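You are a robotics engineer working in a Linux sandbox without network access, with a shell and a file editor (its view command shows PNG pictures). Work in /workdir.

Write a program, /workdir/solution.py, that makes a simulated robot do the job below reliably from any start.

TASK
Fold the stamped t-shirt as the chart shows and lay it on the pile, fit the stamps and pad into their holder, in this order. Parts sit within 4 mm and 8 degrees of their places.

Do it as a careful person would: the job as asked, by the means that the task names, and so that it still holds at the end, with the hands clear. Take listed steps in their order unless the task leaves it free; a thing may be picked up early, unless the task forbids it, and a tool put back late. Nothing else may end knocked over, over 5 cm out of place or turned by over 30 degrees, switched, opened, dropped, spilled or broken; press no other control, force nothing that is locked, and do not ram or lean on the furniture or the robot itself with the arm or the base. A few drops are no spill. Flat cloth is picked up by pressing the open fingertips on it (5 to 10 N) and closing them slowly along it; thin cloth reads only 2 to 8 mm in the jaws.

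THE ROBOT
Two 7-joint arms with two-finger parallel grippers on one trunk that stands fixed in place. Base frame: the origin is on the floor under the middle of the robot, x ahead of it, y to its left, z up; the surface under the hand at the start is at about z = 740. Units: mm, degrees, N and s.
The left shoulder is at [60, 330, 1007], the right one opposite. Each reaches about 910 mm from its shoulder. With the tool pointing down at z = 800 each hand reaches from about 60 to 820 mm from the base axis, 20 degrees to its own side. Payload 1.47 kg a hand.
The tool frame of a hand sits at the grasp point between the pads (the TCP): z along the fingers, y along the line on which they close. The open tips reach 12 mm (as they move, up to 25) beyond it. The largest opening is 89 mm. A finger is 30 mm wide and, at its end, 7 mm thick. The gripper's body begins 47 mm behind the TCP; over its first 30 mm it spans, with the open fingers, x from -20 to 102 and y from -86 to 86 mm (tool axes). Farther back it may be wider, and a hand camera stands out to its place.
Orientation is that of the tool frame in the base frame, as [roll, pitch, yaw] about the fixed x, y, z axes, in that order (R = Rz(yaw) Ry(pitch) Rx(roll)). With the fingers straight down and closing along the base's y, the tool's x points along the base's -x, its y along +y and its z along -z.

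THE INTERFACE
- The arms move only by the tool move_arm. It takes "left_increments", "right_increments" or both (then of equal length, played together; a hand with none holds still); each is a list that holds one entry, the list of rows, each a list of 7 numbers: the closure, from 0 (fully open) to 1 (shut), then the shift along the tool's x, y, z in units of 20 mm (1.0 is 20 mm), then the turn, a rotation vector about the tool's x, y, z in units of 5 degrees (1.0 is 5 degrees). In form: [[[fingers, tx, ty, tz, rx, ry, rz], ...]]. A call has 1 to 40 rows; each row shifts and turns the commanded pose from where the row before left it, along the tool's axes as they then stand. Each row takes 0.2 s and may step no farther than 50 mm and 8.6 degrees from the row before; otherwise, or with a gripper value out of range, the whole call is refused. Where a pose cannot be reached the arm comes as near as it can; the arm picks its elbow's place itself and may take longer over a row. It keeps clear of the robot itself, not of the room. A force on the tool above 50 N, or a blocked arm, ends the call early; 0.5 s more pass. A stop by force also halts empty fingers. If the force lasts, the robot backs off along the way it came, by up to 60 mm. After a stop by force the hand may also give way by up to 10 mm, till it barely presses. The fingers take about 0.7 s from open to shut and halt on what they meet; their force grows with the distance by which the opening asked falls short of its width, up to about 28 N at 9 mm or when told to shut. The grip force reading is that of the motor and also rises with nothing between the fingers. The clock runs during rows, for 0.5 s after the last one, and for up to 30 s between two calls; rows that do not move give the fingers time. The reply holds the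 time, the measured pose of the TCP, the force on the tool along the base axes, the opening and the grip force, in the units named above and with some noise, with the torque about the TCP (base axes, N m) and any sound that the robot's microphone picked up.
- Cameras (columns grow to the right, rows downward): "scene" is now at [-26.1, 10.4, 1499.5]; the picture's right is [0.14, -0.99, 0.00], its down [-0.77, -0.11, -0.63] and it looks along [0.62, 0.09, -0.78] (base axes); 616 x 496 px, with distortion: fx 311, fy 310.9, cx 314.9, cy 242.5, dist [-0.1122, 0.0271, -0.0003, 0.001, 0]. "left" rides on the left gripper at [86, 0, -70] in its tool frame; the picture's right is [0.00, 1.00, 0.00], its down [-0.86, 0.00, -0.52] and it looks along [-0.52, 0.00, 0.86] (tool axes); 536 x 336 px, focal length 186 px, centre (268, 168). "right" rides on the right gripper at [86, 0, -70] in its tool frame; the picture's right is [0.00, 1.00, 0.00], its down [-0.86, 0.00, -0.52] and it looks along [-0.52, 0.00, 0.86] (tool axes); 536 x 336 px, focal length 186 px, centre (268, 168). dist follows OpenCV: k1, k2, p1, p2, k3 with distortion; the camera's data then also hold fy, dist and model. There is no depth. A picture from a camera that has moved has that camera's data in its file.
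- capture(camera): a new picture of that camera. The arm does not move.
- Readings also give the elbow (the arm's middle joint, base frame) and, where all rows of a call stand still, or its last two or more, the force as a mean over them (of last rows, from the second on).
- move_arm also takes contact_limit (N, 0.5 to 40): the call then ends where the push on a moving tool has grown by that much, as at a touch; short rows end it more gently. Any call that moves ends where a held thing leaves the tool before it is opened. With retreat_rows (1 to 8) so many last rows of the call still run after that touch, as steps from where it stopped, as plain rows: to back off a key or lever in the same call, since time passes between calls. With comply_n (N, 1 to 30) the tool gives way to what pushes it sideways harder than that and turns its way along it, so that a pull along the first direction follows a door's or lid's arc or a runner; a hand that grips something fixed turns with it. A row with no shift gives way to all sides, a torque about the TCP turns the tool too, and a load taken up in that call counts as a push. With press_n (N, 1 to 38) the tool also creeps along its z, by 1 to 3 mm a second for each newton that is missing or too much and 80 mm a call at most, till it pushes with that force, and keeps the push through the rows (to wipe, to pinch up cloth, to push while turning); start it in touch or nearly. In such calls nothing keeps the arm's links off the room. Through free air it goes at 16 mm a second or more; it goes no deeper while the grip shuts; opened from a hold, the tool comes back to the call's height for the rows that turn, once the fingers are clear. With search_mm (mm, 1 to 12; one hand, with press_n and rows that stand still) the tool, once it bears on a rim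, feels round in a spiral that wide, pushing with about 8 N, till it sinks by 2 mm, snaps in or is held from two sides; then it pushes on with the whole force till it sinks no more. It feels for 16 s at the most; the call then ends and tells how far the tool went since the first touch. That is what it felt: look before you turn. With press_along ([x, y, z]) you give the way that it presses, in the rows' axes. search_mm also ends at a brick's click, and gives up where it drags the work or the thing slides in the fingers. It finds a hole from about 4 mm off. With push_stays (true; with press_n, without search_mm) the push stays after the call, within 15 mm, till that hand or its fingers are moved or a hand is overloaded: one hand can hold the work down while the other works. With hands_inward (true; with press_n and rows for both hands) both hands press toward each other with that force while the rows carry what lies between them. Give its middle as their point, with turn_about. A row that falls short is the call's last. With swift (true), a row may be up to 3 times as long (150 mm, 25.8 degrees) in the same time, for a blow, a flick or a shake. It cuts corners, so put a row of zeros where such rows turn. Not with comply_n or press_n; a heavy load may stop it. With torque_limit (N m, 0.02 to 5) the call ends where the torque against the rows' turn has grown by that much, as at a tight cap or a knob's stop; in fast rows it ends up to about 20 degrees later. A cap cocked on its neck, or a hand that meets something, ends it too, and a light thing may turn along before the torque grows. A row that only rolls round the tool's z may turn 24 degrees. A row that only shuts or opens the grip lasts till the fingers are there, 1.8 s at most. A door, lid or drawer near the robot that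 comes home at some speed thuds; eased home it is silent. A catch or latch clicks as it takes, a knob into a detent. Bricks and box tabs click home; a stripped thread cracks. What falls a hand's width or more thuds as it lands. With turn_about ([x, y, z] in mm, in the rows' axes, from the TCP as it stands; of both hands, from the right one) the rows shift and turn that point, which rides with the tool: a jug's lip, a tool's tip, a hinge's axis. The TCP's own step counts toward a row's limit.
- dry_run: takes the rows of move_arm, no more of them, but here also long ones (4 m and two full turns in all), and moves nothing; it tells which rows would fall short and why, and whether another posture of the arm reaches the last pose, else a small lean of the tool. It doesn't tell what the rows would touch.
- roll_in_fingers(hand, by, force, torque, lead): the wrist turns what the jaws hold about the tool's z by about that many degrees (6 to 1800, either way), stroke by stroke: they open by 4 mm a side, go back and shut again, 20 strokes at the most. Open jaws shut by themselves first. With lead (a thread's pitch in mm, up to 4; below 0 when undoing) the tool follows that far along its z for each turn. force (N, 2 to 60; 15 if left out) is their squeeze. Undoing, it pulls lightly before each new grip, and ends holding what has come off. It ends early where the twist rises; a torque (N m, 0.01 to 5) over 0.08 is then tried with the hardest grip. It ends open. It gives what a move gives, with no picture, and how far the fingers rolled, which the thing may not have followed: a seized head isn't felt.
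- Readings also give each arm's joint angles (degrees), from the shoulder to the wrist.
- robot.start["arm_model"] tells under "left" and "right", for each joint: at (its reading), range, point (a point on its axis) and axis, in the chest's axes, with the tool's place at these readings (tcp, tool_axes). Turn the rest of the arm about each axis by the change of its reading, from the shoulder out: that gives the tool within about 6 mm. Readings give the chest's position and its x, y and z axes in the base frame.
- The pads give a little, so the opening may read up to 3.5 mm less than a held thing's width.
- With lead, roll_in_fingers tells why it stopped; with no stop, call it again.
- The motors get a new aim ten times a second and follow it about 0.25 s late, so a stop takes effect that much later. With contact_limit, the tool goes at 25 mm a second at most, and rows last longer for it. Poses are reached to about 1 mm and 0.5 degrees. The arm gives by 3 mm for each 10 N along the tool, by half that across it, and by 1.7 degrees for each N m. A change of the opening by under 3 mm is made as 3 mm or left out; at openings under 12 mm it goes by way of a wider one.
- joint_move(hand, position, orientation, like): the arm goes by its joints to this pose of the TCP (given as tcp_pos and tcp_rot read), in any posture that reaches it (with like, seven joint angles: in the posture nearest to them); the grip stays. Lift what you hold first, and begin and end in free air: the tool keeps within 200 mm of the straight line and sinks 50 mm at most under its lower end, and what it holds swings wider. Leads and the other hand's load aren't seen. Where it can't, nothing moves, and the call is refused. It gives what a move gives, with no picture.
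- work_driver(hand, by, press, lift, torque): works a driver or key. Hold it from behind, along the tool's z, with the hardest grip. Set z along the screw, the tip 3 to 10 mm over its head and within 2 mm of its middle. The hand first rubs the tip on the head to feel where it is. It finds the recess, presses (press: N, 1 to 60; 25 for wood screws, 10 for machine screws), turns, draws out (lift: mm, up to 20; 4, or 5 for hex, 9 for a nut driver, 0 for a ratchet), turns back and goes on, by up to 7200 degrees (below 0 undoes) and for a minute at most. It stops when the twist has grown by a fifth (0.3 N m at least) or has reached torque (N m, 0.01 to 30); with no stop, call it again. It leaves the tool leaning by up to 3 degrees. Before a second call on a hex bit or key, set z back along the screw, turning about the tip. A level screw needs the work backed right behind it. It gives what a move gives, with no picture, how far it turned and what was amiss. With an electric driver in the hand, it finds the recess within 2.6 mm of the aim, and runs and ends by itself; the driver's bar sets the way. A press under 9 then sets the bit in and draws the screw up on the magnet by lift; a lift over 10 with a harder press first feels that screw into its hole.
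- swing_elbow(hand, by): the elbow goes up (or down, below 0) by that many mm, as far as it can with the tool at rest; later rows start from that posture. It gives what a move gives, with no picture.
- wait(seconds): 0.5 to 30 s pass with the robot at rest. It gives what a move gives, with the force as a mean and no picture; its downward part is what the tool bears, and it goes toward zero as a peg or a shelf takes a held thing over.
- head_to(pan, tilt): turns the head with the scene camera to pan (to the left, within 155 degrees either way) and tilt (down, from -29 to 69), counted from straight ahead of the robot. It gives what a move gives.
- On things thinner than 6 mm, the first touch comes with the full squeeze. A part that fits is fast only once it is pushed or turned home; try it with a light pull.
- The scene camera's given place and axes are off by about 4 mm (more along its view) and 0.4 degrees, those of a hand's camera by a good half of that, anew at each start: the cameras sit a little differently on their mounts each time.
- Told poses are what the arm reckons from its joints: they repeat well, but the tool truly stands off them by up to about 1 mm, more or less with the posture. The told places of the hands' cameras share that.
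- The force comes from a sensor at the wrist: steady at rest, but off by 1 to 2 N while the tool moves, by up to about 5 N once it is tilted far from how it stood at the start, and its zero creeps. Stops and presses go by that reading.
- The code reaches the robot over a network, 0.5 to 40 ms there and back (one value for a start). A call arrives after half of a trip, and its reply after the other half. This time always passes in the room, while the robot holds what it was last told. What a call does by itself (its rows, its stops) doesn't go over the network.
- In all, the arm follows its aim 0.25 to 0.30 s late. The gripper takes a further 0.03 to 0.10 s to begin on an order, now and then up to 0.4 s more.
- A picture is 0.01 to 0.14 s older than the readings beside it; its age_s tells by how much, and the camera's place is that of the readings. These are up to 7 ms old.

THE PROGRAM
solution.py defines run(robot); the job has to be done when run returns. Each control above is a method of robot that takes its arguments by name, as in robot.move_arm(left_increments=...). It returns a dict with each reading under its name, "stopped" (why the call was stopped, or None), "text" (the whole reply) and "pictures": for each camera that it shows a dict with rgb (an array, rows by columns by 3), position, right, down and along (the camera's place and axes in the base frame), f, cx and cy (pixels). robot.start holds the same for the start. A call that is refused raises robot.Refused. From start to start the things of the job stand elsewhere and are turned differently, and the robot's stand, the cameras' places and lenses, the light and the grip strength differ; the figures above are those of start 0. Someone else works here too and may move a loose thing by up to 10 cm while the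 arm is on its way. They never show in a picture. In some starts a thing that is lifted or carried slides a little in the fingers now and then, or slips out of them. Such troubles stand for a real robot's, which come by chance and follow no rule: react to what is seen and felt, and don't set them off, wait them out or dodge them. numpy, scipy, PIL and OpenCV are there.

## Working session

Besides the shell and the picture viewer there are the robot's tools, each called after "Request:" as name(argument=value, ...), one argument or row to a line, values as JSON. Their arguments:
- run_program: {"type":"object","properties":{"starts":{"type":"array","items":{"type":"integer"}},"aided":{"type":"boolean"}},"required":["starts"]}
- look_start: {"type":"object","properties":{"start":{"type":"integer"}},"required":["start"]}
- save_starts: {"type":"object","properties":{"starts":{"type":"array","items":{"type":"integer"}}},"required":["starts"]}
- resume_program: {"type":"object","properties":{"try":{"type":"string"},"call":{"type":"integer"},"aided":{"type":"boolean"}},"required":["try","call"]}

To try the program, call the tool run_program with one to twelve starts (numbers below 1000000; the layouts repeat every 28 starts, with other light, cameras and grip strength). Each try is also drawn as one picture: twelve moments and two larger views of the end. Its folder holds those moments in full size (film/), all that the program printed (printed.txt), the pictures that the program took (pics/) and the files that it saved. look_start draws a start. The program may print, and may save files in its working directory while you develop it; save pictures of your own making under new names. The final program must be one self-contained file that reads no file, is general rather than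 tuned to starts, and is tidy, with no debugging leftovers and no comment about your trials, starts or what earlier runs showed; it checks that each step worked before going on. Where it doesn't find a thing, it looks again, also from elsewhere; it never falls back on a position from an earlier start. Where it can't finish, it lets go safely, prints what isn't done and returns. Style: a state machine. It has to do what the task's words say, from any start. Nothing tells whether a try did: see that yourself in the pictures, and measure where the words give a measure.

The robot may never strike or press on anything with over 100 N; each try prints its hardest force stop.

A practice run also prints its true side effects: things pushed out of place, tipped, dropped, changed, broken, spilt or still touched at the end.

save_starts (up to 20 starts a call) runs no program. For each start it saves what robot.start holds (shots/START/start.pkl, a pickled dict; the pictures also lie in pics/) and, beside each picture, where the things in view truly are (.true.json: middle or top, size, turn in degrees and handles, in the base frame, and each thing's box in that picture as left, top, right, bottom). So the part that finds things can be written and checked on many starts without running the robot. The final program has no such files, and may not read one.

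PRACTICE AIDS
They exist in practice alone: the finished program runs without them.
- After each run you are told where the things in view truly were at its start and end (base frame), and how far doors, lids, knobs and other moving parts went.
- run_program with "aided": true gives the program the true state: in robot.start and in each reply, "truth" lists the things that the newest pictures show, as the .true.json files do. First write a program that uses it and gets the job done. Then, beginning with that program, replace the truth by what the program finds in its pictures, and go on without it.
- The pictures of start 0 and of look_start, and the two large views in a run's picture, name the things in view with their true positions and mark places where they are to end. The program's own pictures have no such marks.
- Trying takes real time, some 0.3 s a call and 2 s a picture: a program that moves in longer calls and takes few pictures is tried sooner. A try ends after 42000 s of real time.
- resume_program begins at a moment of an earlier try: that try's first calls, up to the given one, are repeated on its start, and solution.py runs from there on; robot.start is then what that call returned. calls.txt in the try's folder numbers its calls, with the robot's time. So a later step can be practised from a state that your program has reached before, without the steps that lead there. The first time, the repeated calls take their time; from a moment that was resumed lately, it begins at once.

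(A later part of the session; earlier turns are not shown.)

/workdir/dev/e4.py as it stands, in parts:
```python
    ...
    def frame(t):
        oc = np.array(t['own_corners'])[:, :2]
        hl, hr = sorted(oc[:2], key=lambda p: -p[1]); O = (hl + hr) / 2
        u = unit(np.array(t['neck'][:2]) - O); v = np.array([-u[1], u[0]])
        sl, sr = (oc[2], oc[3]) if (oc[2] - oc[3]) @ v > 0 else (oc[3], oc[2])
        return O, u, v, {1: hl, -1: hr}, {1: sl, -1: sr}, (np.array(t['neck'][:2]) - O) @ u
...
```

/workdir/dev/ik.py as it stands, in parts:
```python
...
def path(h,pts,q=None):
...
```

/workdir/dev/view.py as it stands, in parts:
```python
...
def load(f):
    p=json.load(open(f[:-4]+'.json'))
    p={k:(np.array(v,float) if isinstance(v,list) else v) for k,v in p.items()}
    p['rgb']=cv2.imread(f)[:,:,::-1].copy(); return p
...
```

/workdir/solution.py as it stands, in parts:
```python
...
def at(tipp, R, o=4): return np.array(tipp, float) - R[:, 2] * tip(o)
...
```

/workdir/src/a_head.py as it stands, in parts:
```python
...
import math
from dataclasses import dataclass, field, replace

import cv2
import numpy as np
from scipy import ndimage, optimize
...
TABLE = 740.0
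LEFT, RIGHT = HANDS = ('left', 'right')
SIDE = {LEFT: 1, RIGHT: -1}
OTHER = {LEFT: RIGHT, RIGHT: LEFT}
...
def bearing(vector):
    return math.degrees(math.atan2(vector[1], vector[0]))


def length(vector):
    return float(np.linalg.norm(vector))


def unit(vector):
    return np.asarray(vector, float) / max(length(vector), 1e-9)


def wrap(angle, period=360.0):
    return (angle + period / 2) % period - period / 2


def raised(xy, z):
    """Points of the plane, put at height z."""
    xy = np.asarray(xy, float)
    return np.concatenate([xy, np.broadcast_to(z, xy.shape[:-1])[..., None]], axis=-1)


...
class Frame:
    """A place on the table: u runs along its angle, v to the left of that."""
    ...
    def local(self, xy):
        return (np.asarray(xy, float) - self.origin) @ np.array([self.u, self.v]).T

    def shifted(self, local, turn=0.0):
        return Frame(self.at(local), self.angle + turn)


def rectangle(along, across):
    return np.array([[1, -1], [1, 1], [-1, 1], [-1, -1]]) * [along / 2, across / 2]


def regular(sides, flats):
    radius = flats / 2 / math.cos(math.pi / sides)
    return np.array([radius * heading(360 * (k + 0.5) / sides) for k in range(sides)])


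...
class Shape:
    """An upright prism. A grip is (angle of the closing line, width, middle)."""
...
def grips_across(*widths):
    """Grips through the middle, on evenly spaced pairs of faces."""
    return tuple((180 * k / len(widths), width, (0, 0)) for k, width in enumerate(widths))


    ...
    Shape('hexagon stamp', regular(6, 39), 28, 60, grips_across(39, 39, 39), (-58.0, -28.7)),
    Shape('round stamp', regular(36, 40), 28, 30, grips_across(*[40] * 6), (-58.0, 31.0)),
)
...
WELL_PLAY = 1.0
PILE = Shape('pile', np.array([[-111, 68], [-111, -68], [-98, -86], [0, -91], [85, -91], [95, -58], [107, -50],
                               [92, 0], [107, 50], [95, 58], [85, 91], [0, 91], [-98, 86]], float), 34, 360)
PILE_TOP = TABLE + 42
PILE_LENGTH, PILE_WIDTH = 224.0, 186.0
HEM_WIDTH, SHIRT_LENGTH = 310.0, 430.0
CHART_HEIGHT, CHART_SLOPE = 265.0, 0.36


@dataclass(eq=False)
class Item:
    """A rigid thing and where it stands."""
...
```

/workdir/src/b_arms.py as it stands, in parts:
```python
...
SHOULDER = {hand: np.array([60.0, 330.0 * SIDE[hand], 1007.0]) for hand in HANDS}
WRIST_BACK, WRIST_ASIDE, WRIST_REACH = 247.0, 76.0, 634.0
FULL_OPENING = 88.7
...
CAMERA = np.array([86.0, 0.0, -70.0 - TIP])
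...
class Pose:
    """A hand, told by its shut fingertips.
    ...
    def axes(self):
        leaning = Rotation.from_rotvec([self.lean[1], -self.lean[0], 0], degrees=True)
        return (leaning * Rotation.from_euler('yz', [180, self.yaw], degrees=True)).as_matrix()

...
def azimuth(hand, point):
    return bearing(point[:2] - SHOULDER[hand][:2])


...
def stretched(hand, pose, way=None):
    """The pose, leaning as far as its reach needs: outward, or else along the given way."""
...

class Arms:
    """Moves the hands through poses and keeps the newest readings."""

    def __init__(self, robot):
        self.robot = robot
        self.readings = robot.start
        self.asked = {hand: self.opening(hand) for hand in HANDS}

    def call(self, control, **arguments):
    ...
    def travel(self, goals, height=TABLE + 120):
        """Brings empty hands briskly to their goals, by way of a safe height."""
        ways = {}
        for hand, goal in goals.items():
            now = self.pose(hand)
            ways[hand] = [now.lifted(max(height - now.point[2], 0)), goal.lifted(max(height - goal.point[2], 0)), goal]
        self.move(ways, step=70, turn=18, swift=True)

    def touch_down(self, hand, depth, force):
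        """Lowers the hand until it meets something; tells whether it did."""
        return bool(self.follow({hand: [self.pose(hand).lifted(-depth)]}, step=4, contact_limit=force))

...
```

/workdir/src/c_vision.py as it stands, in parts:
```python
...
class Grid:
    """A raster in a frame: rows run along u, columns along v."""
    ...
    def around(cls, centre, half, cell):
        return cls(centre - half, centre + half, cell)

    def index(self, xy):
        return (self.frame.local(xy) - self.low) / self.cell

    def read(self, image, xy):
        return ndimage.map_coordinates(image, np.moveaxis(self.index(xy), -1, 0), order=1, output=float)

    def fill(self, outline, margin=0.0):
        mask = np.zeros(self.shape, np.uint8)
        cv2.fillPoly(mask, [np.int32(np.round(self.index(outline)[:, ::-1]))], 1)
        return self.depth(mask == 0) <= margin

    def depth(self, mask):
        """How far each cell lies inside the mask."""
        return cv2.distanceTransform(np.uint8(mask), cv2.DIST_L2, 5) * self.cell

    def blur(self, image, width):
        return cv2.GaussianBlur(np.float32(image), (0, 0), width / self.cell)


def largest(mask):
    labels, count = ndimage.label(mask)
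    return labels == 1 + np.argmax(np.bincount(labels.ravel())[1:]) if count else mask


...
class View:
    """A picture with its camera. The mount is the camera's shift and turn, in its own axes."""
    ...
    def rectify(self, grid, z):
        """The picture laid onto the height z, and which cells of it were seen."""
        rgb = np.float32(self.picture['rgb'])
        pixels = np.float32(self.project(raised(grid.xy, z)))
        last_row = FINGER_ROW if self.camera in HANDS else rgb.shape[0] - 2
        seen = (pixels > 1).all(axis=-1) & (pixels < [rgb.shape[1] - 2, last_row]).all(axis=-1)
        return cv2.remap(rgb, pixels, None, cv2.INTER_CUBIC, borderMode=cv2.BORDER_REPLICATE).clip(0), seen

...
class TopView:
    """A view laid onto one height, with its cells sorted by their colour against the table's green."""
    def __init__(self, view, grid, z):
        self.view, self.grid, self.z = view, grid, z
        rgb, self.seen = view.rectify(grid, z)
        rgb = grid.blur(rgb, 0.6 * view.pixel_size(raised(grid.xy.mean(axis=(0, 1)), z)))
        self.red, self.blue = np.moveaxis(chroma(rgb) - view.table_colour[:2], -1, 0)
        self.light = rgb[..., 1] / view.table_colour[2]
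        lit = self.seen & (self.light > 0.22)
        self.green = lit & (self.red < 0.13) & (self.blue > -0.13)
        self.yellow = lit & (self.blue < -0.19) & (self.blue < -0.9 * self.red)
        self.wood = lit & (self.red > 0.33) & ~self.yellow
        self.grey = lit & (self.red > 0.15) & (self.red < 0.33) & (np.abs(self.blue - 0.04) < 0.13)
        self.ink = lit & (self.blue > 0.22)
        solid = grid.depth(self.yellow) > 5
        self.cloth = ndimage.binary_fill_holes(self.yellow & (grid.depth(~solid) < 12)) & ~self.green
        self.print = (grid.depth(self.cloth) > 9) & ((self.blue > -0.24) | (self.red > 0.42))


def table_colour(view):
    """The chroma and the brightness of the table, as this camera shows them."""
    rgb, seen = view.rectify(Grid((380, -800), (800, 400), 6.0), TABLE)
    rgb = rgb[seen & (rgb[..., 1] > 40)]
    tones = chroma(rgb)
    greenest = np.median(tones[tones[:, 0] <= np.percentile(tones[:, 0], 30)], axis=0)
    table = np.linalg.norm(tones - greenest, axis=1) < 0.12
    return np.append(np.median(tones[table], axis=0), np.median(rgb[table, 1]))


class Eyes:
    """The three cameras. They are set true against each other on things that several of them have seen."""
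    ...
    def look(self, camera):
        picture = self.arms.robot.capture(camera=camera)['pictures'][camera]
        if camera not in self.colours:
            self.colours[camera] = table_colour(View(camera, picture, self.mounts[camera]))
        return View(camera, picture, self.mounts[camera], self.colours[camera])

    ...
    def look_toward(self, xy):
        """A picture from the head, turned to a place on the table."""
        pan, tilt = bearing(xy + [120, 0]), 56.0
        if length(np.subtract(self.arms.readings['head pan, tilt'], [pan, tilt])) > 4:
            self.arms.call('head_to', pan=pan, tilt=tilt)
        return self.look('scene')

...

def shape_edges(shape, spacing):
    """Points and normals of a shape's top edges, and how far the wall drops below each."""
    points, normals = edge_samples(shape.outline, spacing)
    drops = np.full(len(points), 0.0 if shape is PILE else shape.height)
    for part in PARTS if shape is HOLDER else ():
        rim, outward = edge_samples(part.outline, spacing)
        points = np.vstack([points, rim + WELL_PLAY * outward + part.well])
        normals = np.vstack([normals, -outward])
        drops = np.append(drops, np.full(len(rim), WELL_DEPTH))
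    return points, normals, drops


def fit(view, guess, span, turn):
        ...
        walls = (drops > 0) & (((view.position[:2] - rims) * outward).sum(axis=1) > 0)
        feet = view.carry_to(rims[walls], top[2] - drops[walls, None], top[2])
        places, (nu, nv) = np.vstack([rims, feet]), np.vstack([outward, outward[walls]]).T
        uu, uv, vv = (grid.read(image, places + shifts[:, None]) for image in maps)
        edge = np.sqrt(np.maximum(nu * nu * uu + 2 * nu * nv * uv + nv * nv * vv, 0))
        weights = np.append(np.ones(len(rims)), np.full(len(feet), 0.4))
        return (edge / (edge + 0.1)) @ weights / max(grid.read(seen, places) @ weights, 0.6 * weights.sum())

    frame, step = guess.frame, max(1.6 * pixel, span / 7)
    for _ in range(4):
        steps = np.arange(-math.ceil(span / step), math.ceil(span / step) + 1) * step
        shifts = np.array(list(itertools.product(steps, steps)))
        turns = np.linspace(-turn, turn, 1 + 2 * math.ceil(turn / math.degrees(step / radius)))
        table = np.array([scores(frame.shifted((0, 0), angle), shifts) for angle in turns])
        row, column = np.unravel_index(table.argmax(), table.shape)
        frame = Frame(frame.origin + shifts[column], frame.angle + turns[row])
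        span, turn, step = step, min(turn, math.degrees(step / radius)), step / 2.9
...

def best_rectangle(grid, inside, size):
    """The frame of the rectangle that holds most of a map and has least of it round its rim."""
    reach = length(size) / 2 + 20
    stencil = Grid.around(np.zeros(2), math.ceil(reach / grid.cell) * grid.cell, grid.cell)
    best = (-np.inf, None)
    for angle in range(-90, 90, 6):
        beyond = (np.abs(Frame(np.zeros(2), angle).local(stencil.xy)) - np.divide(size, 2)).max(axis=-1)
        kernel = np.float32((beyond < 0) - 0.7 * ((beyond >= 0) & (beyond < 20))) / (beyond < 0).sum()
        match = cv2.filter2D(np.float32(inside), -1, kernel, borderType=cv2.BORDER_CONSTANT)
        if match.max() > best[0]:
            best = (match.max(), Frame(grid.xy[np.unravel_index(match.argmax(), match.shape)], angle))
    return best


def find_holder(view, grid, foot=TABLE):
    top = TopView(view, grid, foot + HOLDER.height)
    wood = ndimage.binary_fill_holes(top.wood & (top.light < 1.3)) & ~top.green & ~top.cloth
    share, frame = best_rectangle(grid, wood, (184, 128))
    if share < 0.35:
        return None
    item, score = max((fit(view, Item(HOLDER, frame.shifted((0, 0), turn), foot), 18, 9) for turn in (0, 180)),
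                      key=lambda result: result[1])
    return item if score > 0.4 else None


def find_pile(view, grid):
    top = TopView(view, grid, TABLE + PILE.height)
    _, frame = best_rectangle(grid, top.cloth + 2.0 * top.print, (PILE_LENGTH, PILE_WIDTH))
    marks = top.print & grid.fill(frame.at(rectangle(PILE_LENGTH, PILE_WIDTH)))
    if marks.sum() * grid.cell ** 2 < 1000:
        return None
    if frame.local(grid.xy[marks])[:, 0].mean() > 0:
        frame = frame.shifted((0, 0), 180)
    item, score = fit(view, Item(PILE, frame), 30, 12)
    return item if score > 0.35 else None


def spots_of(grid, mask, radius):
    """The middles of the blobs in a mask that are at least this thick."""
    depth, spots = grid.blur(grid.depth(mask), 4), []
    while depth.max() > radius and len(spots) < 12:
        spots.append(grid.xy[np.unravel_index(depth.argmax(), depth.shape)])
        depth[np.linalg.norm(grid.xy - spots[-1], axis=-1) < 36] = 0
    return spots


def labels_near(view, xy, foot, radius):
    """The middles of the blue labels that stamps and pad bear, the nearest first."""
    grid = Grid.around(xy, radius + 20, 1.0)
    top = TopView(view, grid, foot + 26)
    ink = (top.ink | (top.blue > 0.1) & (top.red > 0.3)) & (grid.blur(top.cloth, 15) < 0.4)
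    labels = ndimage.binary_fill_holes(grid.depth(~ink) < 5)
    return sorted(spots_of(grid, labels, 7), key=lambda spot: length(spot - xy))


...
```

View /workdir/tmp/a.png

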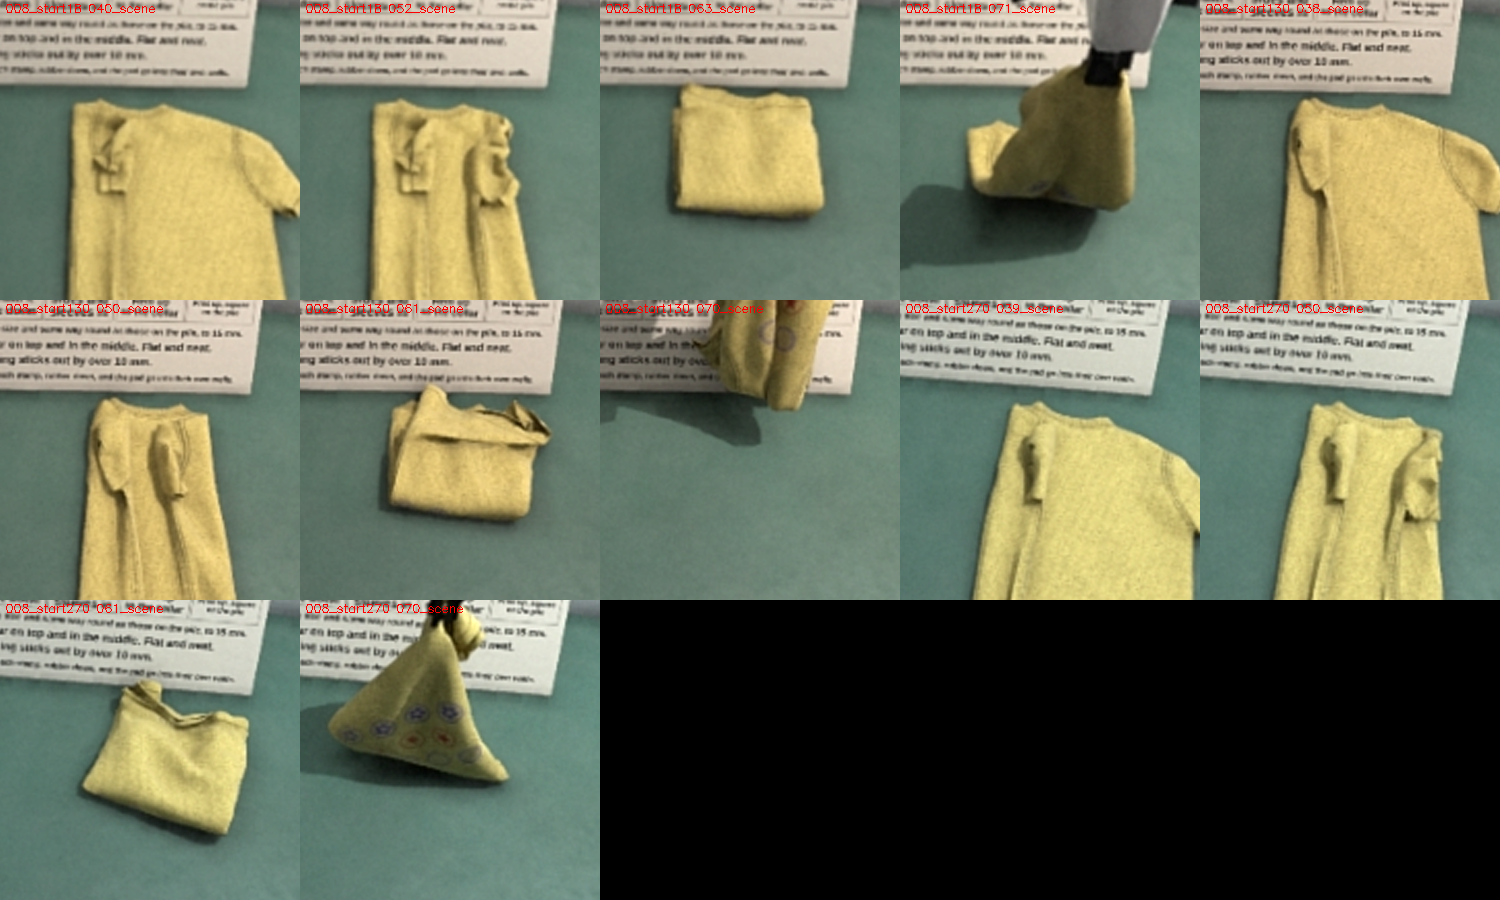

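```bash
cd /workdir
cat > src/d_table.py <<'EOF'
# ---------------------------------------------------------------- the table

ROOM = Grid((100, -1400), (1150, 900), 4.0)


@dataclass
class Table:
    """The green table, the chart on it and the bare part of the table beside it."""
    front: float
    left: float
    right: float
    chart: Frame
    chart_width: float
    spare: np.ndarray

    @property
    def outline(self):
        return np.array([[self.front, self.left], [self.front, self.right],
                         [self.front + 680, self.right], [self.front + 680, self.left]])

    def chart_foot(self, y):
        """How far ahead the line of the chart's foot runs at this y."""
        return self.chart.origin[0] - (y - self.chart.origin[1]) * math.tan(math.radians(self.chart.angle))

    def chart_gap(self, points):
        """The least distance of these points from the chart, which leans back."""
        ahead, aside = self.chart.local(points[:, :2]).T
        height = points[:, 2] - TABLE
        return np.max([CHART_SLOPE * height - ahead, np.abs(aside) - self.chart_width / 2,
                       height - CHART_HEIGHT], axis=0).min()


def find_table(view):
    top = TopView(view, ROOM, TABLE)
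    green = largest(ROOM.depth(top.green & (top.light > 0.45)) > 10)
    green = ROOM.depth(~green) <= 10
    xs, ys = ROOM.xy[..., 0], ROOM.xy[..., 1]
    columns = green.sum(axis=0) * ROOM.cell > 150
    if columns.sum() * ROOM.cell < 600:
        return None
    front = np.percentile(np.where(green, xs, np.inf).min(axis=0)[columns], 35)
    rows = (ROOM.us > front + 30) & (ROOM.us < front + 400)
    left = np.percentile(np.where(green, ys, -1e4).max(axis=1)[rows], 70)
    right = np.percentile(np.where(green, ys, 1e4).min(axis=1)[rows], 10)

    behind = (xs > front + 330) & (xs < front + 640) & (ys < left - 60) & (ys > right + 60)
    paper = behind & top.seen & (top.light > 1.2) & ~(top.green | top.cloth | top.wood)
    paper = largest(ROOM.depth(ROOM.depth(~paper) < 14) > 26)
    if not paper.any():
        return None
    hull = cv2.convexHull(np.float32(ROOM.xy[ROOM.depth(~paper) < 14]))[:, 0].astype(float)
    hull = cv2.approxPolyDP(np.float32(hull), 7, True)[:, 0].astype(float)
    start, end = max(zip(hull, np.roll(hull, -1, axis=0)),
                     key=lambda edge: (edge[0] - edge[1])[1] - 2 * abs((edge[0] - edge[1])[0]))
    chart = Frame((start + end) / 2, bearing(start - end) - 90)

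    beside = top.seen & (ys > left + 40) & (ys < left + 300) & (xs > front - 20) & (xs < front + 500)
    even = np.abs(ROOM.blur(top.light, 4) / ROOM.blur(top.light, 14) - 1) < 0.07
    spare = beside & even & top.grey & (top.light > 0.6)
    return Table(front, left, right, chart, length(end - start) + 60, ROOM.depth(~spare) < 6)


EOF
cat > build.sh <<'EOF'
#!/bin/sh
# build.sh [dbg file]: joins src/ into solution.py (a dbg file is appended for practice runs)
cd /workdir; cat src/[a-z]_*.py $1 > solution.py; python3 -m py_compile solution.py && wc -l solution.py
EOF
chmod +x build.sh
cat > dev/lib.py <<'EOF'
"""Loads the sources as one module, plus helpers for offline checks."""
import glob, json, pickle, sys, types, time
import numpy as np, cv2
S = types.ModuleType('S'); sys.modules['S'] = S
exec(compile(''.join(open(f).read() for f in sorted(glob.glob('/workdir/src/[a-z]_*.py'))), 'src', 'exec'), S.__dict__)
def pic(f):
    p = json.load(open(f[:-4] + '.json')); p['rgb'] = cv2.imread(f)[:, :, ::-1].copy(); return p
def view(f, ref=None, mount=None):
    cam = f[:-4].split('_')[-1]; p = pic(f); m = np.zeros(6) if mount is None else mount
    r = ref or f[:f.rindex('/')] + '/000_%s.png' % cam
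    return S.View(cam, p, m, S.table_colour(S.View(cam, pic(r), m)))
def truth(n):
    t = {}
    for c in ('left', 'right', 'scene'):
        t.update({x['name']: x for x in json.load(open(f'/workdir/shots/{n}/pics/000_{c}.true.json'))['things']})
    return t
class Canvas:
    def __init__(s, v, grid, z=742, zoom=1):
        s.g, s.k = grid, zoom; rgb, seen = v.rectify(grid, z)
        s.im = np.clip(rgb * 230 / np.percentile(rgb[seen], 99.5) * (0.4 + 0.6 * seen[..., None]), 0, 255).astype(np.uint8)[::-1, ::-1, ::-1].copy()
        s.im = cv2.resize(s.im, None, fx=zoom, fy=zoom, interpolation=cv2.INTER_CUBIC)
    def px(s, xy):
        i = (np.array(s.g.shape) - 1 - s.g.index(np.asarray(xy, float)) + 0.5) * s.k - 0.5
        return np.int32(np.round(i[..., ::-1]))
    def poly(s, xy, col=(0, 0, 255), closed=True): cv2.polylines(s.im, [s.px(xy)], closed, col, 1)
    def dot(s, xy, col=(0, 0, 255), r=3): cv2.circle(s.im, tuple(map(int, s.px(xy))), r, col, -1)
    def mask(s, m, col=(255, 0, 255)):
        m = cv2.resize(np.uint8(m[::-1, ::-1]), s.im.shape[1::-1], interpolation=cv2.INTER_NEAREST)
        cv2.drawContours(s.im, cv2.findContours(m, cv2.RETR_LIST, cv2.CHAIN_APPROX_NONE)[0], -1, col, 1)
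    def text(s, t, row=0, col=(255, 255, 255)): cv2.putText(s.im, str(t), (3, 12 + 13 * row), 0, 0.42, col, 1)
def sheet(cs, cols, out='/workdir/tmp/a.png'):
    ims = [getattr(c, 'im', c) for c in cs]; H = max(i.shape[0] for i in ims); W = max(i.shape[1] for i in ims)
    o = np.zeros((-(-len(ims) // cols) * H, cols * W, 3), np.uint8)
    for k, i in enumerate(ims): o[k // cols * H:k // cols * H + i.shape[0], k % cols * W:k % cols * W + i.shape[1]] = i
    cv2.imwrite(out, o)
EOF
cat > tmp/t1.py <<'EOF'
import sys; sys.path.insert(0,'dev')
from lib import *
cs=[]
for n in range(28):
    v=view(f'shots/{n}/pics/000_scene.png'); t0=time.time()
    T=S.find_table(v); t1=time.time(); c=Canvas(v,S.ROOM,740,0.7); tr=truth(n)
    g=S.Grid((T.front,T.right),(T.front+560,T.left),4.0) if T else S.ROOM
    h=S.find_holder(v,g); t2=time.time(); p=S.find_pile(v,g); t3=time.time()
    c.text(n)
    if T:
        c.poly(T.outline); c.poly(T.chart.at([[0,-T.chart_width/2],[0,T.chart_width/2]]),(255,0,0)); c.mask(T.spare)
    if h: c.poly(h.outline,(0,255,255))
    if p: c.poly(p.outline,(255,0,255))
    H=tr['stamp holder']
    print(n, T and (int(T.front),int(T.left),int(T.right),'gap',int(T.chart_foot(min(T.left-265,-60))-T.front),int(T.chart.angle),int(T.chart_width)), 'holder',H['centre'][:2], h and ((h.frame.origin-H['centre'][:2]).round(),round(S.wrap(h.frame.angle-H['yaw']),1)), 'pile', p and (p.frame.origin.round(),round(p.frame.angle)), '%.1f %.1f %.1f'%(t1-t0,t2-t1,t3-t2))
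    cs.append(c)
sheet(cs,4)
EOF
python3 tmp/t1.py
```

```text
0 (347, 596, -780, 'gap', 483, -8, 88) holder [731.0, 253.0] (array([-5., -1.]), np.float64(0.4)) pile (array([ 526., -398.]), -22) 0.0 0.3 0.1
1 (252, 516, -872, 'gap', 456, 0, 344) holder [605.0, 97.0] (array([ 7., 11.]), np.float64(-0.2)) pile (array([ 488., -473.]), 16) 0.0 0.3 0.1
2 (351, 504, -884, 'gap', 444, 7, 92) holder [655.0, 265.0] (array([1., 1.]), np.float64(-0.1)) pile (array([ 623., -534.]), 6) 0.0 0.3 0.1
3 (391, 460, -924, 'gap', 496, -5, 144) holder [706.0, 223.0] (array([-7.,  5.]), np.float64(-0.6)) pile None 0.0 0.3 0.1
4 (292, 156, -1248, 'gap', 362, 11, 402) holder [679.0, -209.0] (array([-5.,  3.]), np.float64(0.6)) pile None 0.0 0.3 0.1
5 (300, 544, -775, 'gap', 465, 4, 160) holder [525.0, 110.0] (array([ 0., -2.]), np.float64(0.6)) pile None 0.0 0.4 0.1
6 (355, 496, -904, 'gap', 462, 2, 364) holder [667.0, 105.0] (array([ 8., -4.]), np.float64(0.7)) pile (array([ 661., -562.]), -24) 0.0 0.3 0.1
7 (348, 64, -819, 'gap', 408, 3, 176) holder [720.0, -264.0] (array([ 0., 15.]), np.float64(0.5)) pile None 0.0 0.2 0.1
8 (196, 556, -820, 'gap', 460, -1, 364) holder [535.0, 186.0] (array([-2.,  4.]), np.float64(-0.2)) pile (array([ 528., -517.]), -26) 0.0 0.3 0.1
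9 (288, 544, -832, 'gap', 495, -11, 141) holder [700.0, 128.0] (array([-13.,  -3.]), np.float64(-0.2)) pile (array([ 525., -551.]), -59) 0.0 0.3 0.1
10 (316, 460, -932, 'gap', 497, 1, 280) holder [657.0, 71.0] (array([16.,  9.]), np.float64(2.0)) pile (array([ 555., -652.]), -26) 0.0 0.3 0.1
11 (348, 500, -876, 'gap', 463, -2, 224) holder [733.0, 179.0] (array([-2., -0.]), np.float64(-0.1)) pile (array([ 617., -454.]), 5) 0.0 0.3 0.1
12 (252, 500, -876, 'gap', 390, 4, 204) holder [623.0, 177.0] (array([2., 3.]), np.float64(0.5)) pile None 0.0 0.3 0.1
13 (348, 400, -567, 'gap', 489, -1, 404) holder [567.0, -50.0] (array([-3., -0.]), np.float64(-0.3)) pile None 0.0 0.3 0.1
14 (287, 348, -1024, 'gap', 502, -9, 246) holder [695.0, 38.0] (array([-12.,   2.]), np.float64(0.3)) pile None 0.0 0.3 0.1
15 (240, 492, -808, 'gap', 414, -2, 328) holder [508.0, 53.0] (array([-12.,  -3.]), np.float64(0.3)) pile None 0.0 0.4 0.1
16 (247, 492, -888, 'gap', 450, 2, 164) holder [651.0, 227.0] (array([ 0., -7.]), np.float64(-0.2)) pile None 0.0 0.3 0.1
17 (343, 404, -980, 'gap', 330, 14, 92) holder [714.0, 112.0] (array([-9.,  2.]), np.float64(-0.1)) pile None 0.0 0.3 0.1
18 (300, 560, -828, 'gap', 478, 5, 333) holder [682.0, 264.0] (array([5., 7.]), np.float64(0.8)) pile None 0.0 0.3 0.1
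19 (344, 404, -988, 'gap', 391, 2, 216) holder [628.0, 190.0] (array([-6.,  3.]), np.float64(0.5)) pile (array([ 488., -644.]), 0) 0.0 0.3 0.1
20 (200, 540, -755, 'gap', 387, 6, 365) holder [549.0, 150.0] (array([-2., -8.]), np.float64(0.0)) pile None 0.0 0.3 0.1
21 (204, 550, -659, 'gap', 406, 1, 436) holder [540.0, 179.0] (array([4., 3.]), np.float64(0.2)) pile (array([ 423., -517.]), -21) 0.0 0.3 0.1
22 (304, 452, -847, 'gap', 515, -10, 300) holder [717.0, 33.0] (array([ 5., -2.]), np.float64(0.6)) pile (array([ 508., -551.]), 11) 0.0 0.3 0.1
23 (304, 556, -820, 'gap', 407, 4, 220) holder [653.0, 149.0] (array([7., 4.]), np.float64(-0.5)) pile (array([ 590., -517.]), -9) 0.0 0.3 0.1
24 (300, 164, -1204, 'gap', 444, -4, 376) holder [687.0, -180.0] (array([-0., 14.]), np.float64(-0.3)) pile None 0.0 0.3 0.1
25 (300, 360, -862, 'gap', 526, -5, 216) holder [672.0, -122.0] (array([6., 1.]), np.float64(0.2)) pile None 0.0 0.2 0.1
26 (251, 500, -880, 'gap', 422, 5, 301) holder [662.0, 246.0] (array([ 2., -0.]), np.float64(0.7)) pile None 0.0 0.3 0.1
27 (347, 260, -1124, 'gap', 477, -10, 292) holder [705.0, -66.0] (array([3., 5.]), np.float64(-1.0)) pile None 0.0 0.3 0.1
```

View /workdir/tmp/a.png

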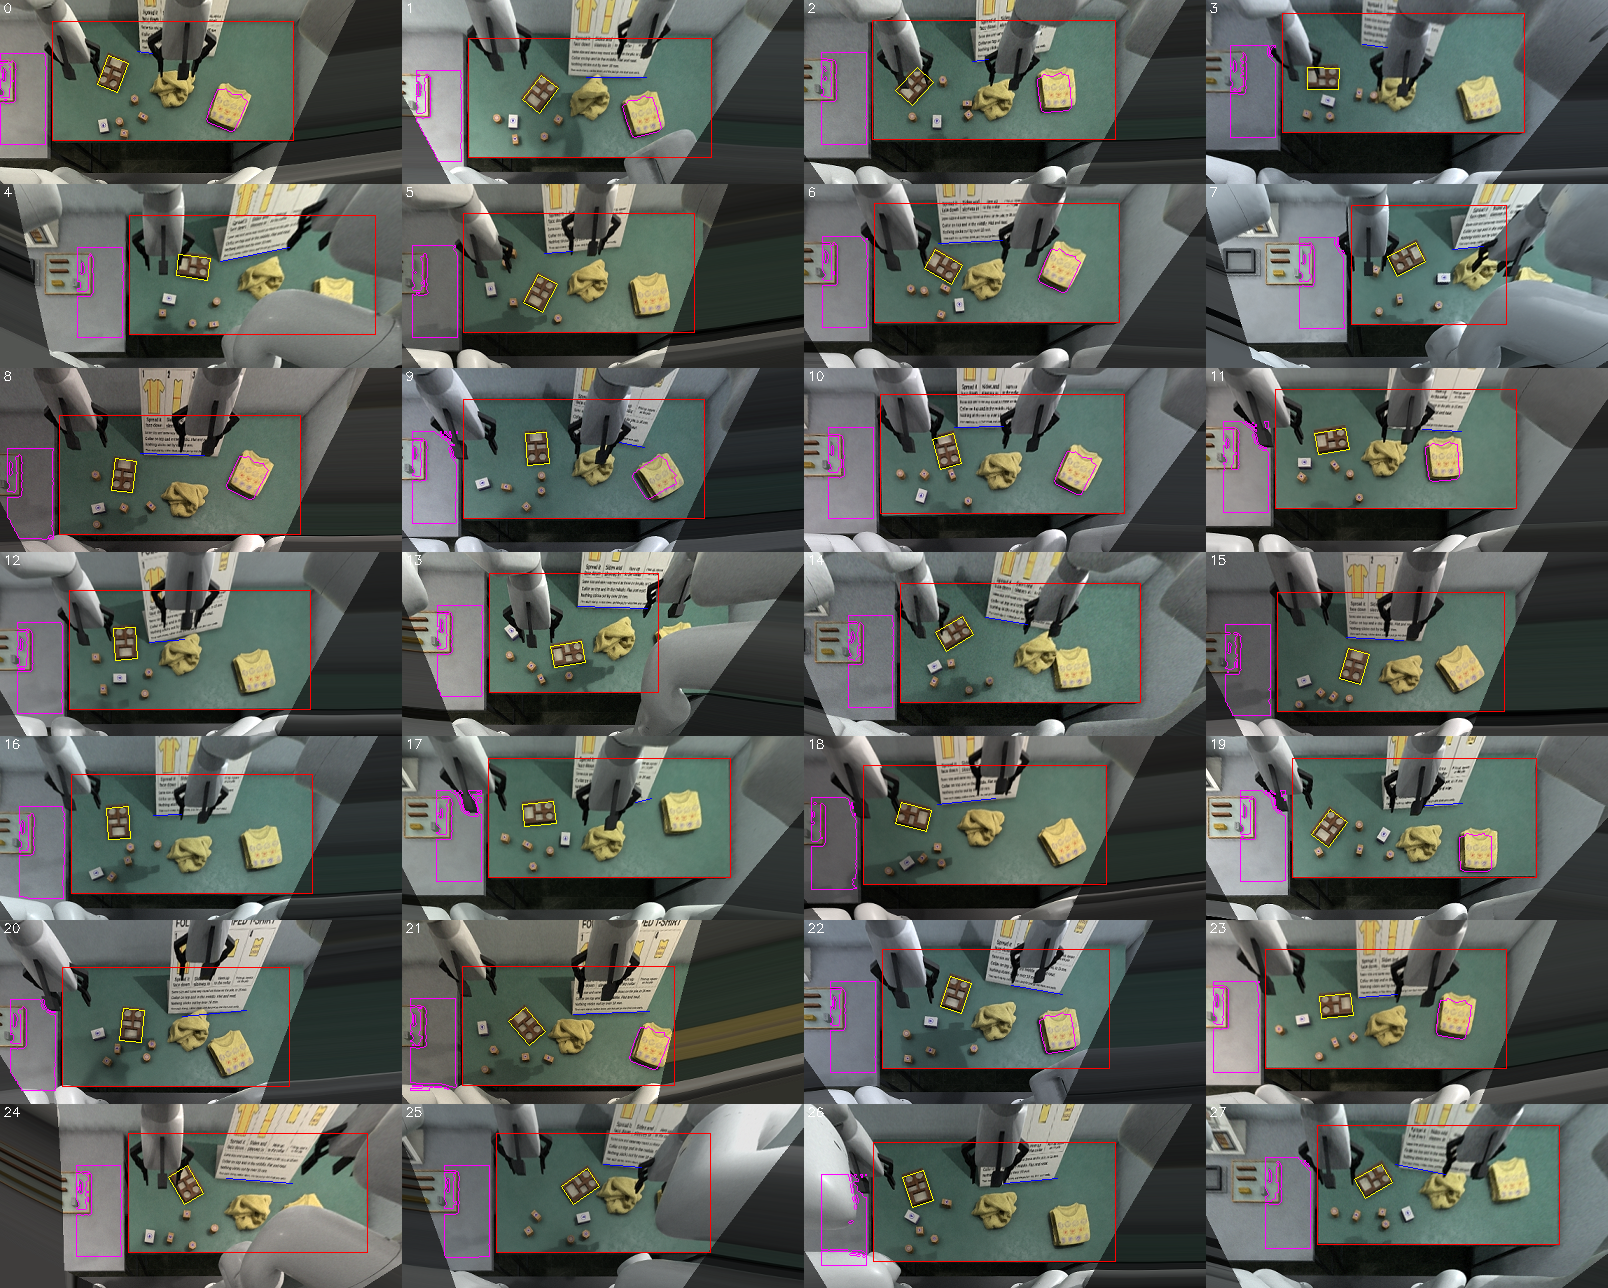

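```bash
cd /workdir; cat > tmp/t2.py <<'EOF'
import sys; sys.path.insert(0,'dev')
from lib import *
cs=[]
for n,xy in ((3,(560,-690)),(5,(460,-520)),(12,(450,-560)),(18,(520,-560)),(9,(525,-551)),(20,(390,-410))):
    v=view(f'shots/{n}/pics/000_scene.png'); g=S.Grid.around(np.array(xy)+[30,110],260,2.0); t=S.TopView(v,g,774)
    c=Canvas(v,g,774); c.text(n); c.mask(t.cloth); cs.append(c)
    f=lambda a,lo,hi: cv2.cvtColor(np.uint8(np.clip((a[::-1,::-1]-lo)/(hi-lo)*255,0,255)),cv2.COLOR_GRAY2BGR)
    cs+= [f(t.blue,-0.9,0),f(t.red,0.1,0.6)]
    print(n,np.percentile(t.blue[t.cloth],[5,50,90,99]).round(2),np.percentile(t.red[t.cloth],[5,50,90,99]).round(2))
sheet(cs,6)
EOF
python3 tmp/t2.py
```

```text
3 [-0.47 -0.34 -0.29 -0.21] [0.24 0.32 0.34 0.4 ]
5 [-0.57 -0.35 -0.31 -0.23] [0.29 0.33 0.36 0.43]
12 [-0.49 -0.36 -0.26  0.04] [0.29 0.34 0.37 0.48]
18 [-0.56 -0.36 -0.31 -0.22] [0.29 0.33 0.38 0.48]
9 [-0.61 -0.36 -0.31 -0.21] [0.29 0.33 0.37 0.48]
20 [-0.55 -0.38 -0.33 -0.23] [0.31 0.34 0.37 0.47]
```

View /workdir/tmp/a.png

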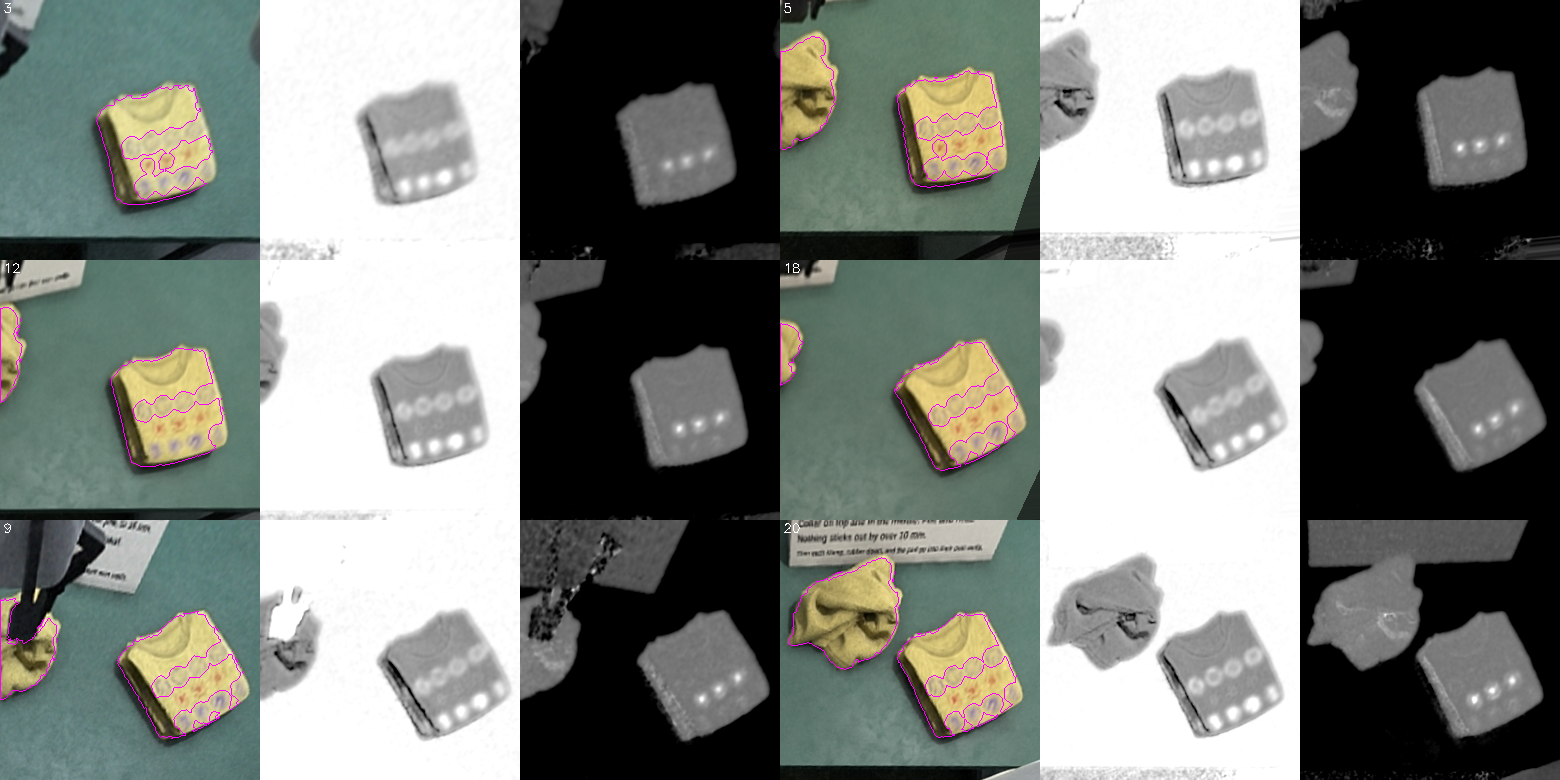

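```bash
cd /workdir; python3 - <<'EOF'
import re
p='src/c_vision.py'; s=open(p).read()
old=s[s.index("        self.yellow = lit"):s.index("def table_colour")]
new='''        yellow = lit & (self.blue < -0.15) & (self.blue < -0.72 * self.red)
        yellow &= grid.depth(grid.depth(yellow) <= 5) < 12
        self.cloth = yellow | ndimage.binary_fill_holes(grid.closed(yellow, 18)) & lit & ~self.green
        self.wood = lit & (self.red > 0.33) & ~self.cloth
        self.grey = lit & (self.red > 0.15) & (self.red < 0.33) & (np.abs(self.blue - 0.04) < 0.13)

    def print_map(self):
        """How strongly each cell of the cloth is printed, from 0 to 1."""
        inner = self.grid.depth(self.cloth) > 7
        if not inner.any():
            return np.zeros(self.grid.shape)
        bluer = self.blue - np.percentile(self.blue[inner], 60) - 0.03
        redder = np.where(bluer > -0.1, self.red - np.median(self.red[inner]) - 0.04, 0)
        return np.clip(np.maximum(bluer, redder) / 0.1, 0, 1) * inner


'''
s=s.replace(old,new)
s=s.replace('''    def blur(self, image, width):''','''    def grown(self, mask, radius):
        return self.depth(~mask) <= radius

    def closed(self, mask, radius):
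        return self.depth(self.grown(mask, radius)) > radius

    def opened(self, mask, radius):
        return self.grown(self.depth(mask) > radius, radius)

    def area(self, image):
        return float(image.sum()) * self.cell ** 2

    def blur(self, image, width):''')
s=s.replace("return self.depth(mask == 0) <= margin","return self.grown(mask > 0, margin)")
s=s.replace("yellow &= grid.depth(grid.depth(yellow) <= 5) < 12","yellow &= grid.grown(grid.depth(yellow) > 5, 12)")
old=s[s.index("    frame, step = guess.frame, max(1.6"):s.index("def best_rectangle")]
s=s.replace(old,'''    frame, score = search(scores, guess.frame, span, turn, max(1.6 * pixel, span / 7), radius)
    return replace(guess, frame=frame), score


''')
s=s.replace('''def shape_edges(''','''def search(scores, frame, span, turn, step, radius):
    """The frame nearby that scores best, found from coarse to fine. The scores are for a frame and many shifts."""
    for _ in range(4):
        steps = np.arange(-math.ceil(span / step), math.ceil(span / step) + 1) * step
        shifts = np.array(list(itertools.product(steps, steps)))
        turns = np.linspace(-turn, turn, 1 + 2 * math.ceil(turn / math.degrees(step / radius)))
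        table = np.array([scores(frame.shifted((0, 0), angle), shifts) for angle in turns])
        row, column = np.unravel_index(table.argmax(), table.shape)
        frame = Frame(frame.origin + shifts[column], frame.angle + turns[row])
        span, turn, step = step, min(turn, math.degrees(step / radius)), step / 2.9
    return frame, table.max()


def shape_edges(''')
s=s.replace("drops = np.full(len(points), 0.0 if shape is PILE else shape.height)","drops = np.full(len(points), shape.height)")
old=s[s.index("def find_pile"):s.index("def spots_of")]
s=s.replace(old,'''def find_pile(view, grid, foot=TABLE):
    """The pile, told by the print on its top and the plain cloth toward the collar."""
    top = TopView(view, grid, foot + PILE.height)
    printed = top.print_map()
    _, frame = best_rectangle(grid, top.cloth + 4 * printed, (PILE_LENGTH, PILE_WIDTH))
    marks, plain = grid.blur(printed, 7), grid.blur(top.cloth * (1 - printed), 7)

    def scores(frame, shifts):
        return (grid.read(marks, frame.at(PRINT_MARKS) + shifts[:, None]).mean(axis=1)
                * grid.read(plain, frame.at(PLAIN_MARKS) + shifts[:, None]).mean(axis=1))

    frame, score = search(scores, frame, 48, 180, 12, 90)
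    return Item(PILE, frame, foot) if score > 0.25 else None


''')
s=s.replace("ink = (top.ink | (top.blue > 0.1) & (top.red > 0.3)) & (grid.blur(top.cloth, 15) < 0.4)\n    labels = ndimage.binary_fill_holes(grid.depth(~ink) < 5)","ink = top.seen & (top.blue > np.where(top.red > 0.3, 0.1, 0.22)) & ~top.cloth\n    labels = ndimage.binary_fill_holes(grid.grown(ink, 5))")
s=s.replace("wood = ndimage.binary_fill_holes(top.wood & (top.light < 1.3)) & ~top.green & ~top.cloth","wood = ndimage.binary_fill_holes(top.wood & (top.light < 1.3)) & ~top.green")
open(p,'w').write(s)

p='src/a_head.py'; s=open(p).read()
old=s[s.index("PILE = Shape"):s.index("HEM_WIDTH")]
s=s.replace(old,'''PILE_LENGTH, PILE_WIDTH = 224.0, 186.0
PILE = Shape('pile', rectangle(PILE_LENGTH, PILE_WIDTH), 40, 360)
PRINT_MARKS = np.array([(u, v) for u in (0, -87) for v in (-66, -22, 22, 66)] + [(-45, v) for v in (-44, 0, 44)])
PLAIN_MARKS = np.array([(u, v) for u in (40, 70) for v in (-66, -22, 22, 66)])
''')
s=s.replace("regular(36, 40), 28, 30, grips_across(*[40] * 6)","regular(36, 40), 28, 60, grips_across(40, 40, 40)")
s=s.replace("from dataclasses import dataclass, field, replace\n","from dataclasses import dataclass, field, replace\nfrom enum import Enum\nfrom functools import cached_property\n")
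open(p,'w').write(s)

p='src/b_arms.py'; s=open(p).read()
s=s.replace("    @property\n    def axes(self):","    @cached_property\n    def axes(self):")
s=s.replace('''class Arms:''','''def looking(hand, target, distance, yaw):
    """The pose in which the hand's camera has a target in the part of its picture that the fingers leave free."""
    pose = Pose(target, yaw, opening=FULL_OPENING)
    for _ in range(4):
        point = target - pose.axes @ (CAMERA + distance * unit([-0.27, 0, 1]))
        pose = stretched(hand, Pose(point, yaw, opening=FULL_OPENING))
    return pose


class Arms:''')
s=s.replace('''    def touch_down(self''','''    def rest(self, *hands):
        """Takes hands out of the way and out of the head's view, with their wrists rolled as they are."""
        goals = {}
        for hand in hands:
            now, point = self.pose(hand), REST[hand]
            if length(now.point - point) > 20:
                goals[hand] = Pose(point, azimuth(hand, point) + np.clip(now.yaw - azimuth(hand, now.point), 30, 330))
        if goals:
            self.travel(goals)

    def touch_down(self''')
s=s.replace("WRIST_BACK, WRIST_ASIDE","REST = {hand: np.array([200.0, 590.0 * SIDE[hand], 880.0]) for hand in HANDS}\nWRIST_BACK, WRIST_ASIDE",1)
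open(p,'w').write(s)

p='src/d_table.py'; s=open(p).read()
s=s.replace('''    green = largest(ROOM.depth(top.green & (top.light > 0.45)) > 10)
    green = ROOM.depth(~green) <= 10
''','''    green = largest(ROOM.opened(top.green & (top.light > 0.45), 10))
''')
s=s.replace('''    paper = largest(ROOM.depth(ROOM.depth(~paper) < 14) > 26)
''','''    paper = largest(ROOM.opened(ROOM.closed(paper, 20), 12))
''')
s=s.replace('''    hull = cv2.convexHull(np.float32(ROOM.xy[ROOM.depth(~paper) < 14]))[:, 0].astype(float)
    hull = cv2.approxPolyDP(np.float32(hull), 7, True)[:, 0].astype(float)
''','''    hull = cv2.approxPolyDP(cv2.convexHull(np.float32(ROOM.xy[paper])), 7, True)[:, 0].astype(float)
''')
s=s.replace("ROOM.depth(~spare) < 6","ROOM.opened(spare, 20)")
open(p,'w').write(s)
EOF
python3 tmp/t1.py | sed 's/.*pile//' | tr '\n' ';'
cat > dev/g1.py <<'EOF'


def run(robot):
    import json
    A = Arms(robot); E = Eyes(A); T = {}
    def note(r): T.update({t['name']: t for t in r.get('truth') or []})
    cap = robot.capture
    def capture(camera):
        r = cap(camera=camera); note(r); return r
    class R:
        Refused = robot.Refused
        def __getattr__(s, k): return capture if k == 'capture' else getattr(robot, k)
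    A.robot = R(); note(robot.start)
    for c in ('scene', 'left', 'right'): E.colours[c] = table_colour(View(c, robot.start['pictures'][c], np.zeros(6)))
    A.rest(*HANDS)
    E.look_toward(np.array([500, -100.])); E.look_toward(np.array([500, -600.]))
    def hover(hand, p, d, tw):
        p = np.array(p, float)
        try: A.travel({hand: looking(hand, p, d, azimuth(hand, p) + tw)})
        except Trouble as e: print('trouble', hand, p, tw, e)
        return E.look(hand)
    pile = [t for n, t in T.items() if 'folded' in n]
    v = E.look('scene'); p = find_pile(v, ROOM)
    if p:
        for tw in (270, 90): hover(RIGHT, p.top, 330, tw)
    H = T['stamp holder']; c = np.array(H['centre'], float) + [0, 0, 9]
    hand = min(HANDS, key=lambda h: length(c - SHOULDER[h])); A.rest(OTHER[hand])
    for tw in (90, 270): hover(hand, c, 250, tw)
    for n, t in list(T.items()):
        if 'fabric' in n:
            c = np.array(t['centre'], float) + [0, 0, 13]
            h = min(HANDS, key=lambda h: length(c - SHOULDER[h])); A.rest(OTHER[h]); hover(h, c, 195, 270 if h == LEFT else 90)
    F = Frame(np.array(H['centre'][:2], float), H['yaw']); A.rest(OTHER[hand]); zs = []
    for xy, z in ((F.at((56.5, 0)), 762), (F.at((30, 0)), 762)):
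        A.travel({hand: Pose(raised(xy, z + 8), azimuth(hand, xy) + 180, opening=0)}); A.touch_down(hand, 30, 3); zs.append((round(A.pose(hand).point[2], 1), round(length(A.pose(hand).lean)), A.readings[hand + '_contact_force'][2]))
    A.rest(*HANDS); Tb = find_table(E.look_toward(np.array([500, 100.])))
    for xy in ((Tb.front + 40, Tb.left - 25), (Tb.front + 40, Tb.left + 120)):
        xy = np.array(xy); A.travel({LEFT: Pose(raised(xy, 775), azimuth(LEFT, xy) + 180, opening=0)}); A.touch_down(LEFT, 60, 3); zs.append((round(A.pose(LEFT).point[2], 1), A.readings['left_contact_force'][2]))
    A.rest(LEFT)
    print(np.array(zs[0]), np.array(zs[1]), np.array(zs[2]), np.array(zs[3]), A.readings['t'])
    json.dump(T, open('truth.json', 'w'))
EOF
./build.sh dev/g1.py
```

```text
 (array([ 524., -396.]), -21) 0.0 0.3 0.1; (array([ 483., -465.]), 16) 0.0 0.4 0.1; (array([ 620., -525.]), 6) 0.0 0.3 0.1; (array([ 567., -639.]), 16) 0.0 0.3 0.1; None 0.0 0.3 0.1; (array([ 500., -500.]), 10) 0.0 0.4 0.1; (array([ 660., -556.]), -25) 0.0 0.3 0.1; None 0.0 0.2 0.1; (array([ 527., -516.]), -26) 0.0 0.3 0.1; (array([ 510., -552.]), 32) 0.0 0.3 0.1; (array([ 556., -645.]), -25) 0.0 0.3 0.1; (array([ 613., -448.]), 5) 0.0 0.3 0.1; (array([ 451., -534.]), 15) 0.0 0.3 0.1; None 0.0 0.3 0.1; (array([ 468., -606.]), 9) 0.0 0.3 0.1; (array([ 467., -534.]), 34) 0.0 0.4 0.1; (array([ 493., -574.]), 11) 0.0 0.3 0.1; (array([ 689., -673.]), 8) 0.0 0.3 0.1; (array([ 525., -556.]), 30) 0.0 0.3 0.1; (array([ 485., -634.]), 0) 0.0 0.3 0.1; (array([ 376., -404.]), 27) 0.0 0.4 0.1; (array([ 422., -517.]), -16) 0.0 0.3 0.1; (array([ 504., -544.]), 10) 0.0 0.3 0.1; (array([ 588., -511.]), -9) 0.0 0.3 0.1; None 0.0 0.3 0.1; None 0.0 0.3 0.1; (array([ 444., -599.]), 10) 0.0 0.3 0.1; (array([ 690., -802.]),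 12) 0.0 0.3 0.1;761 solution.py
```

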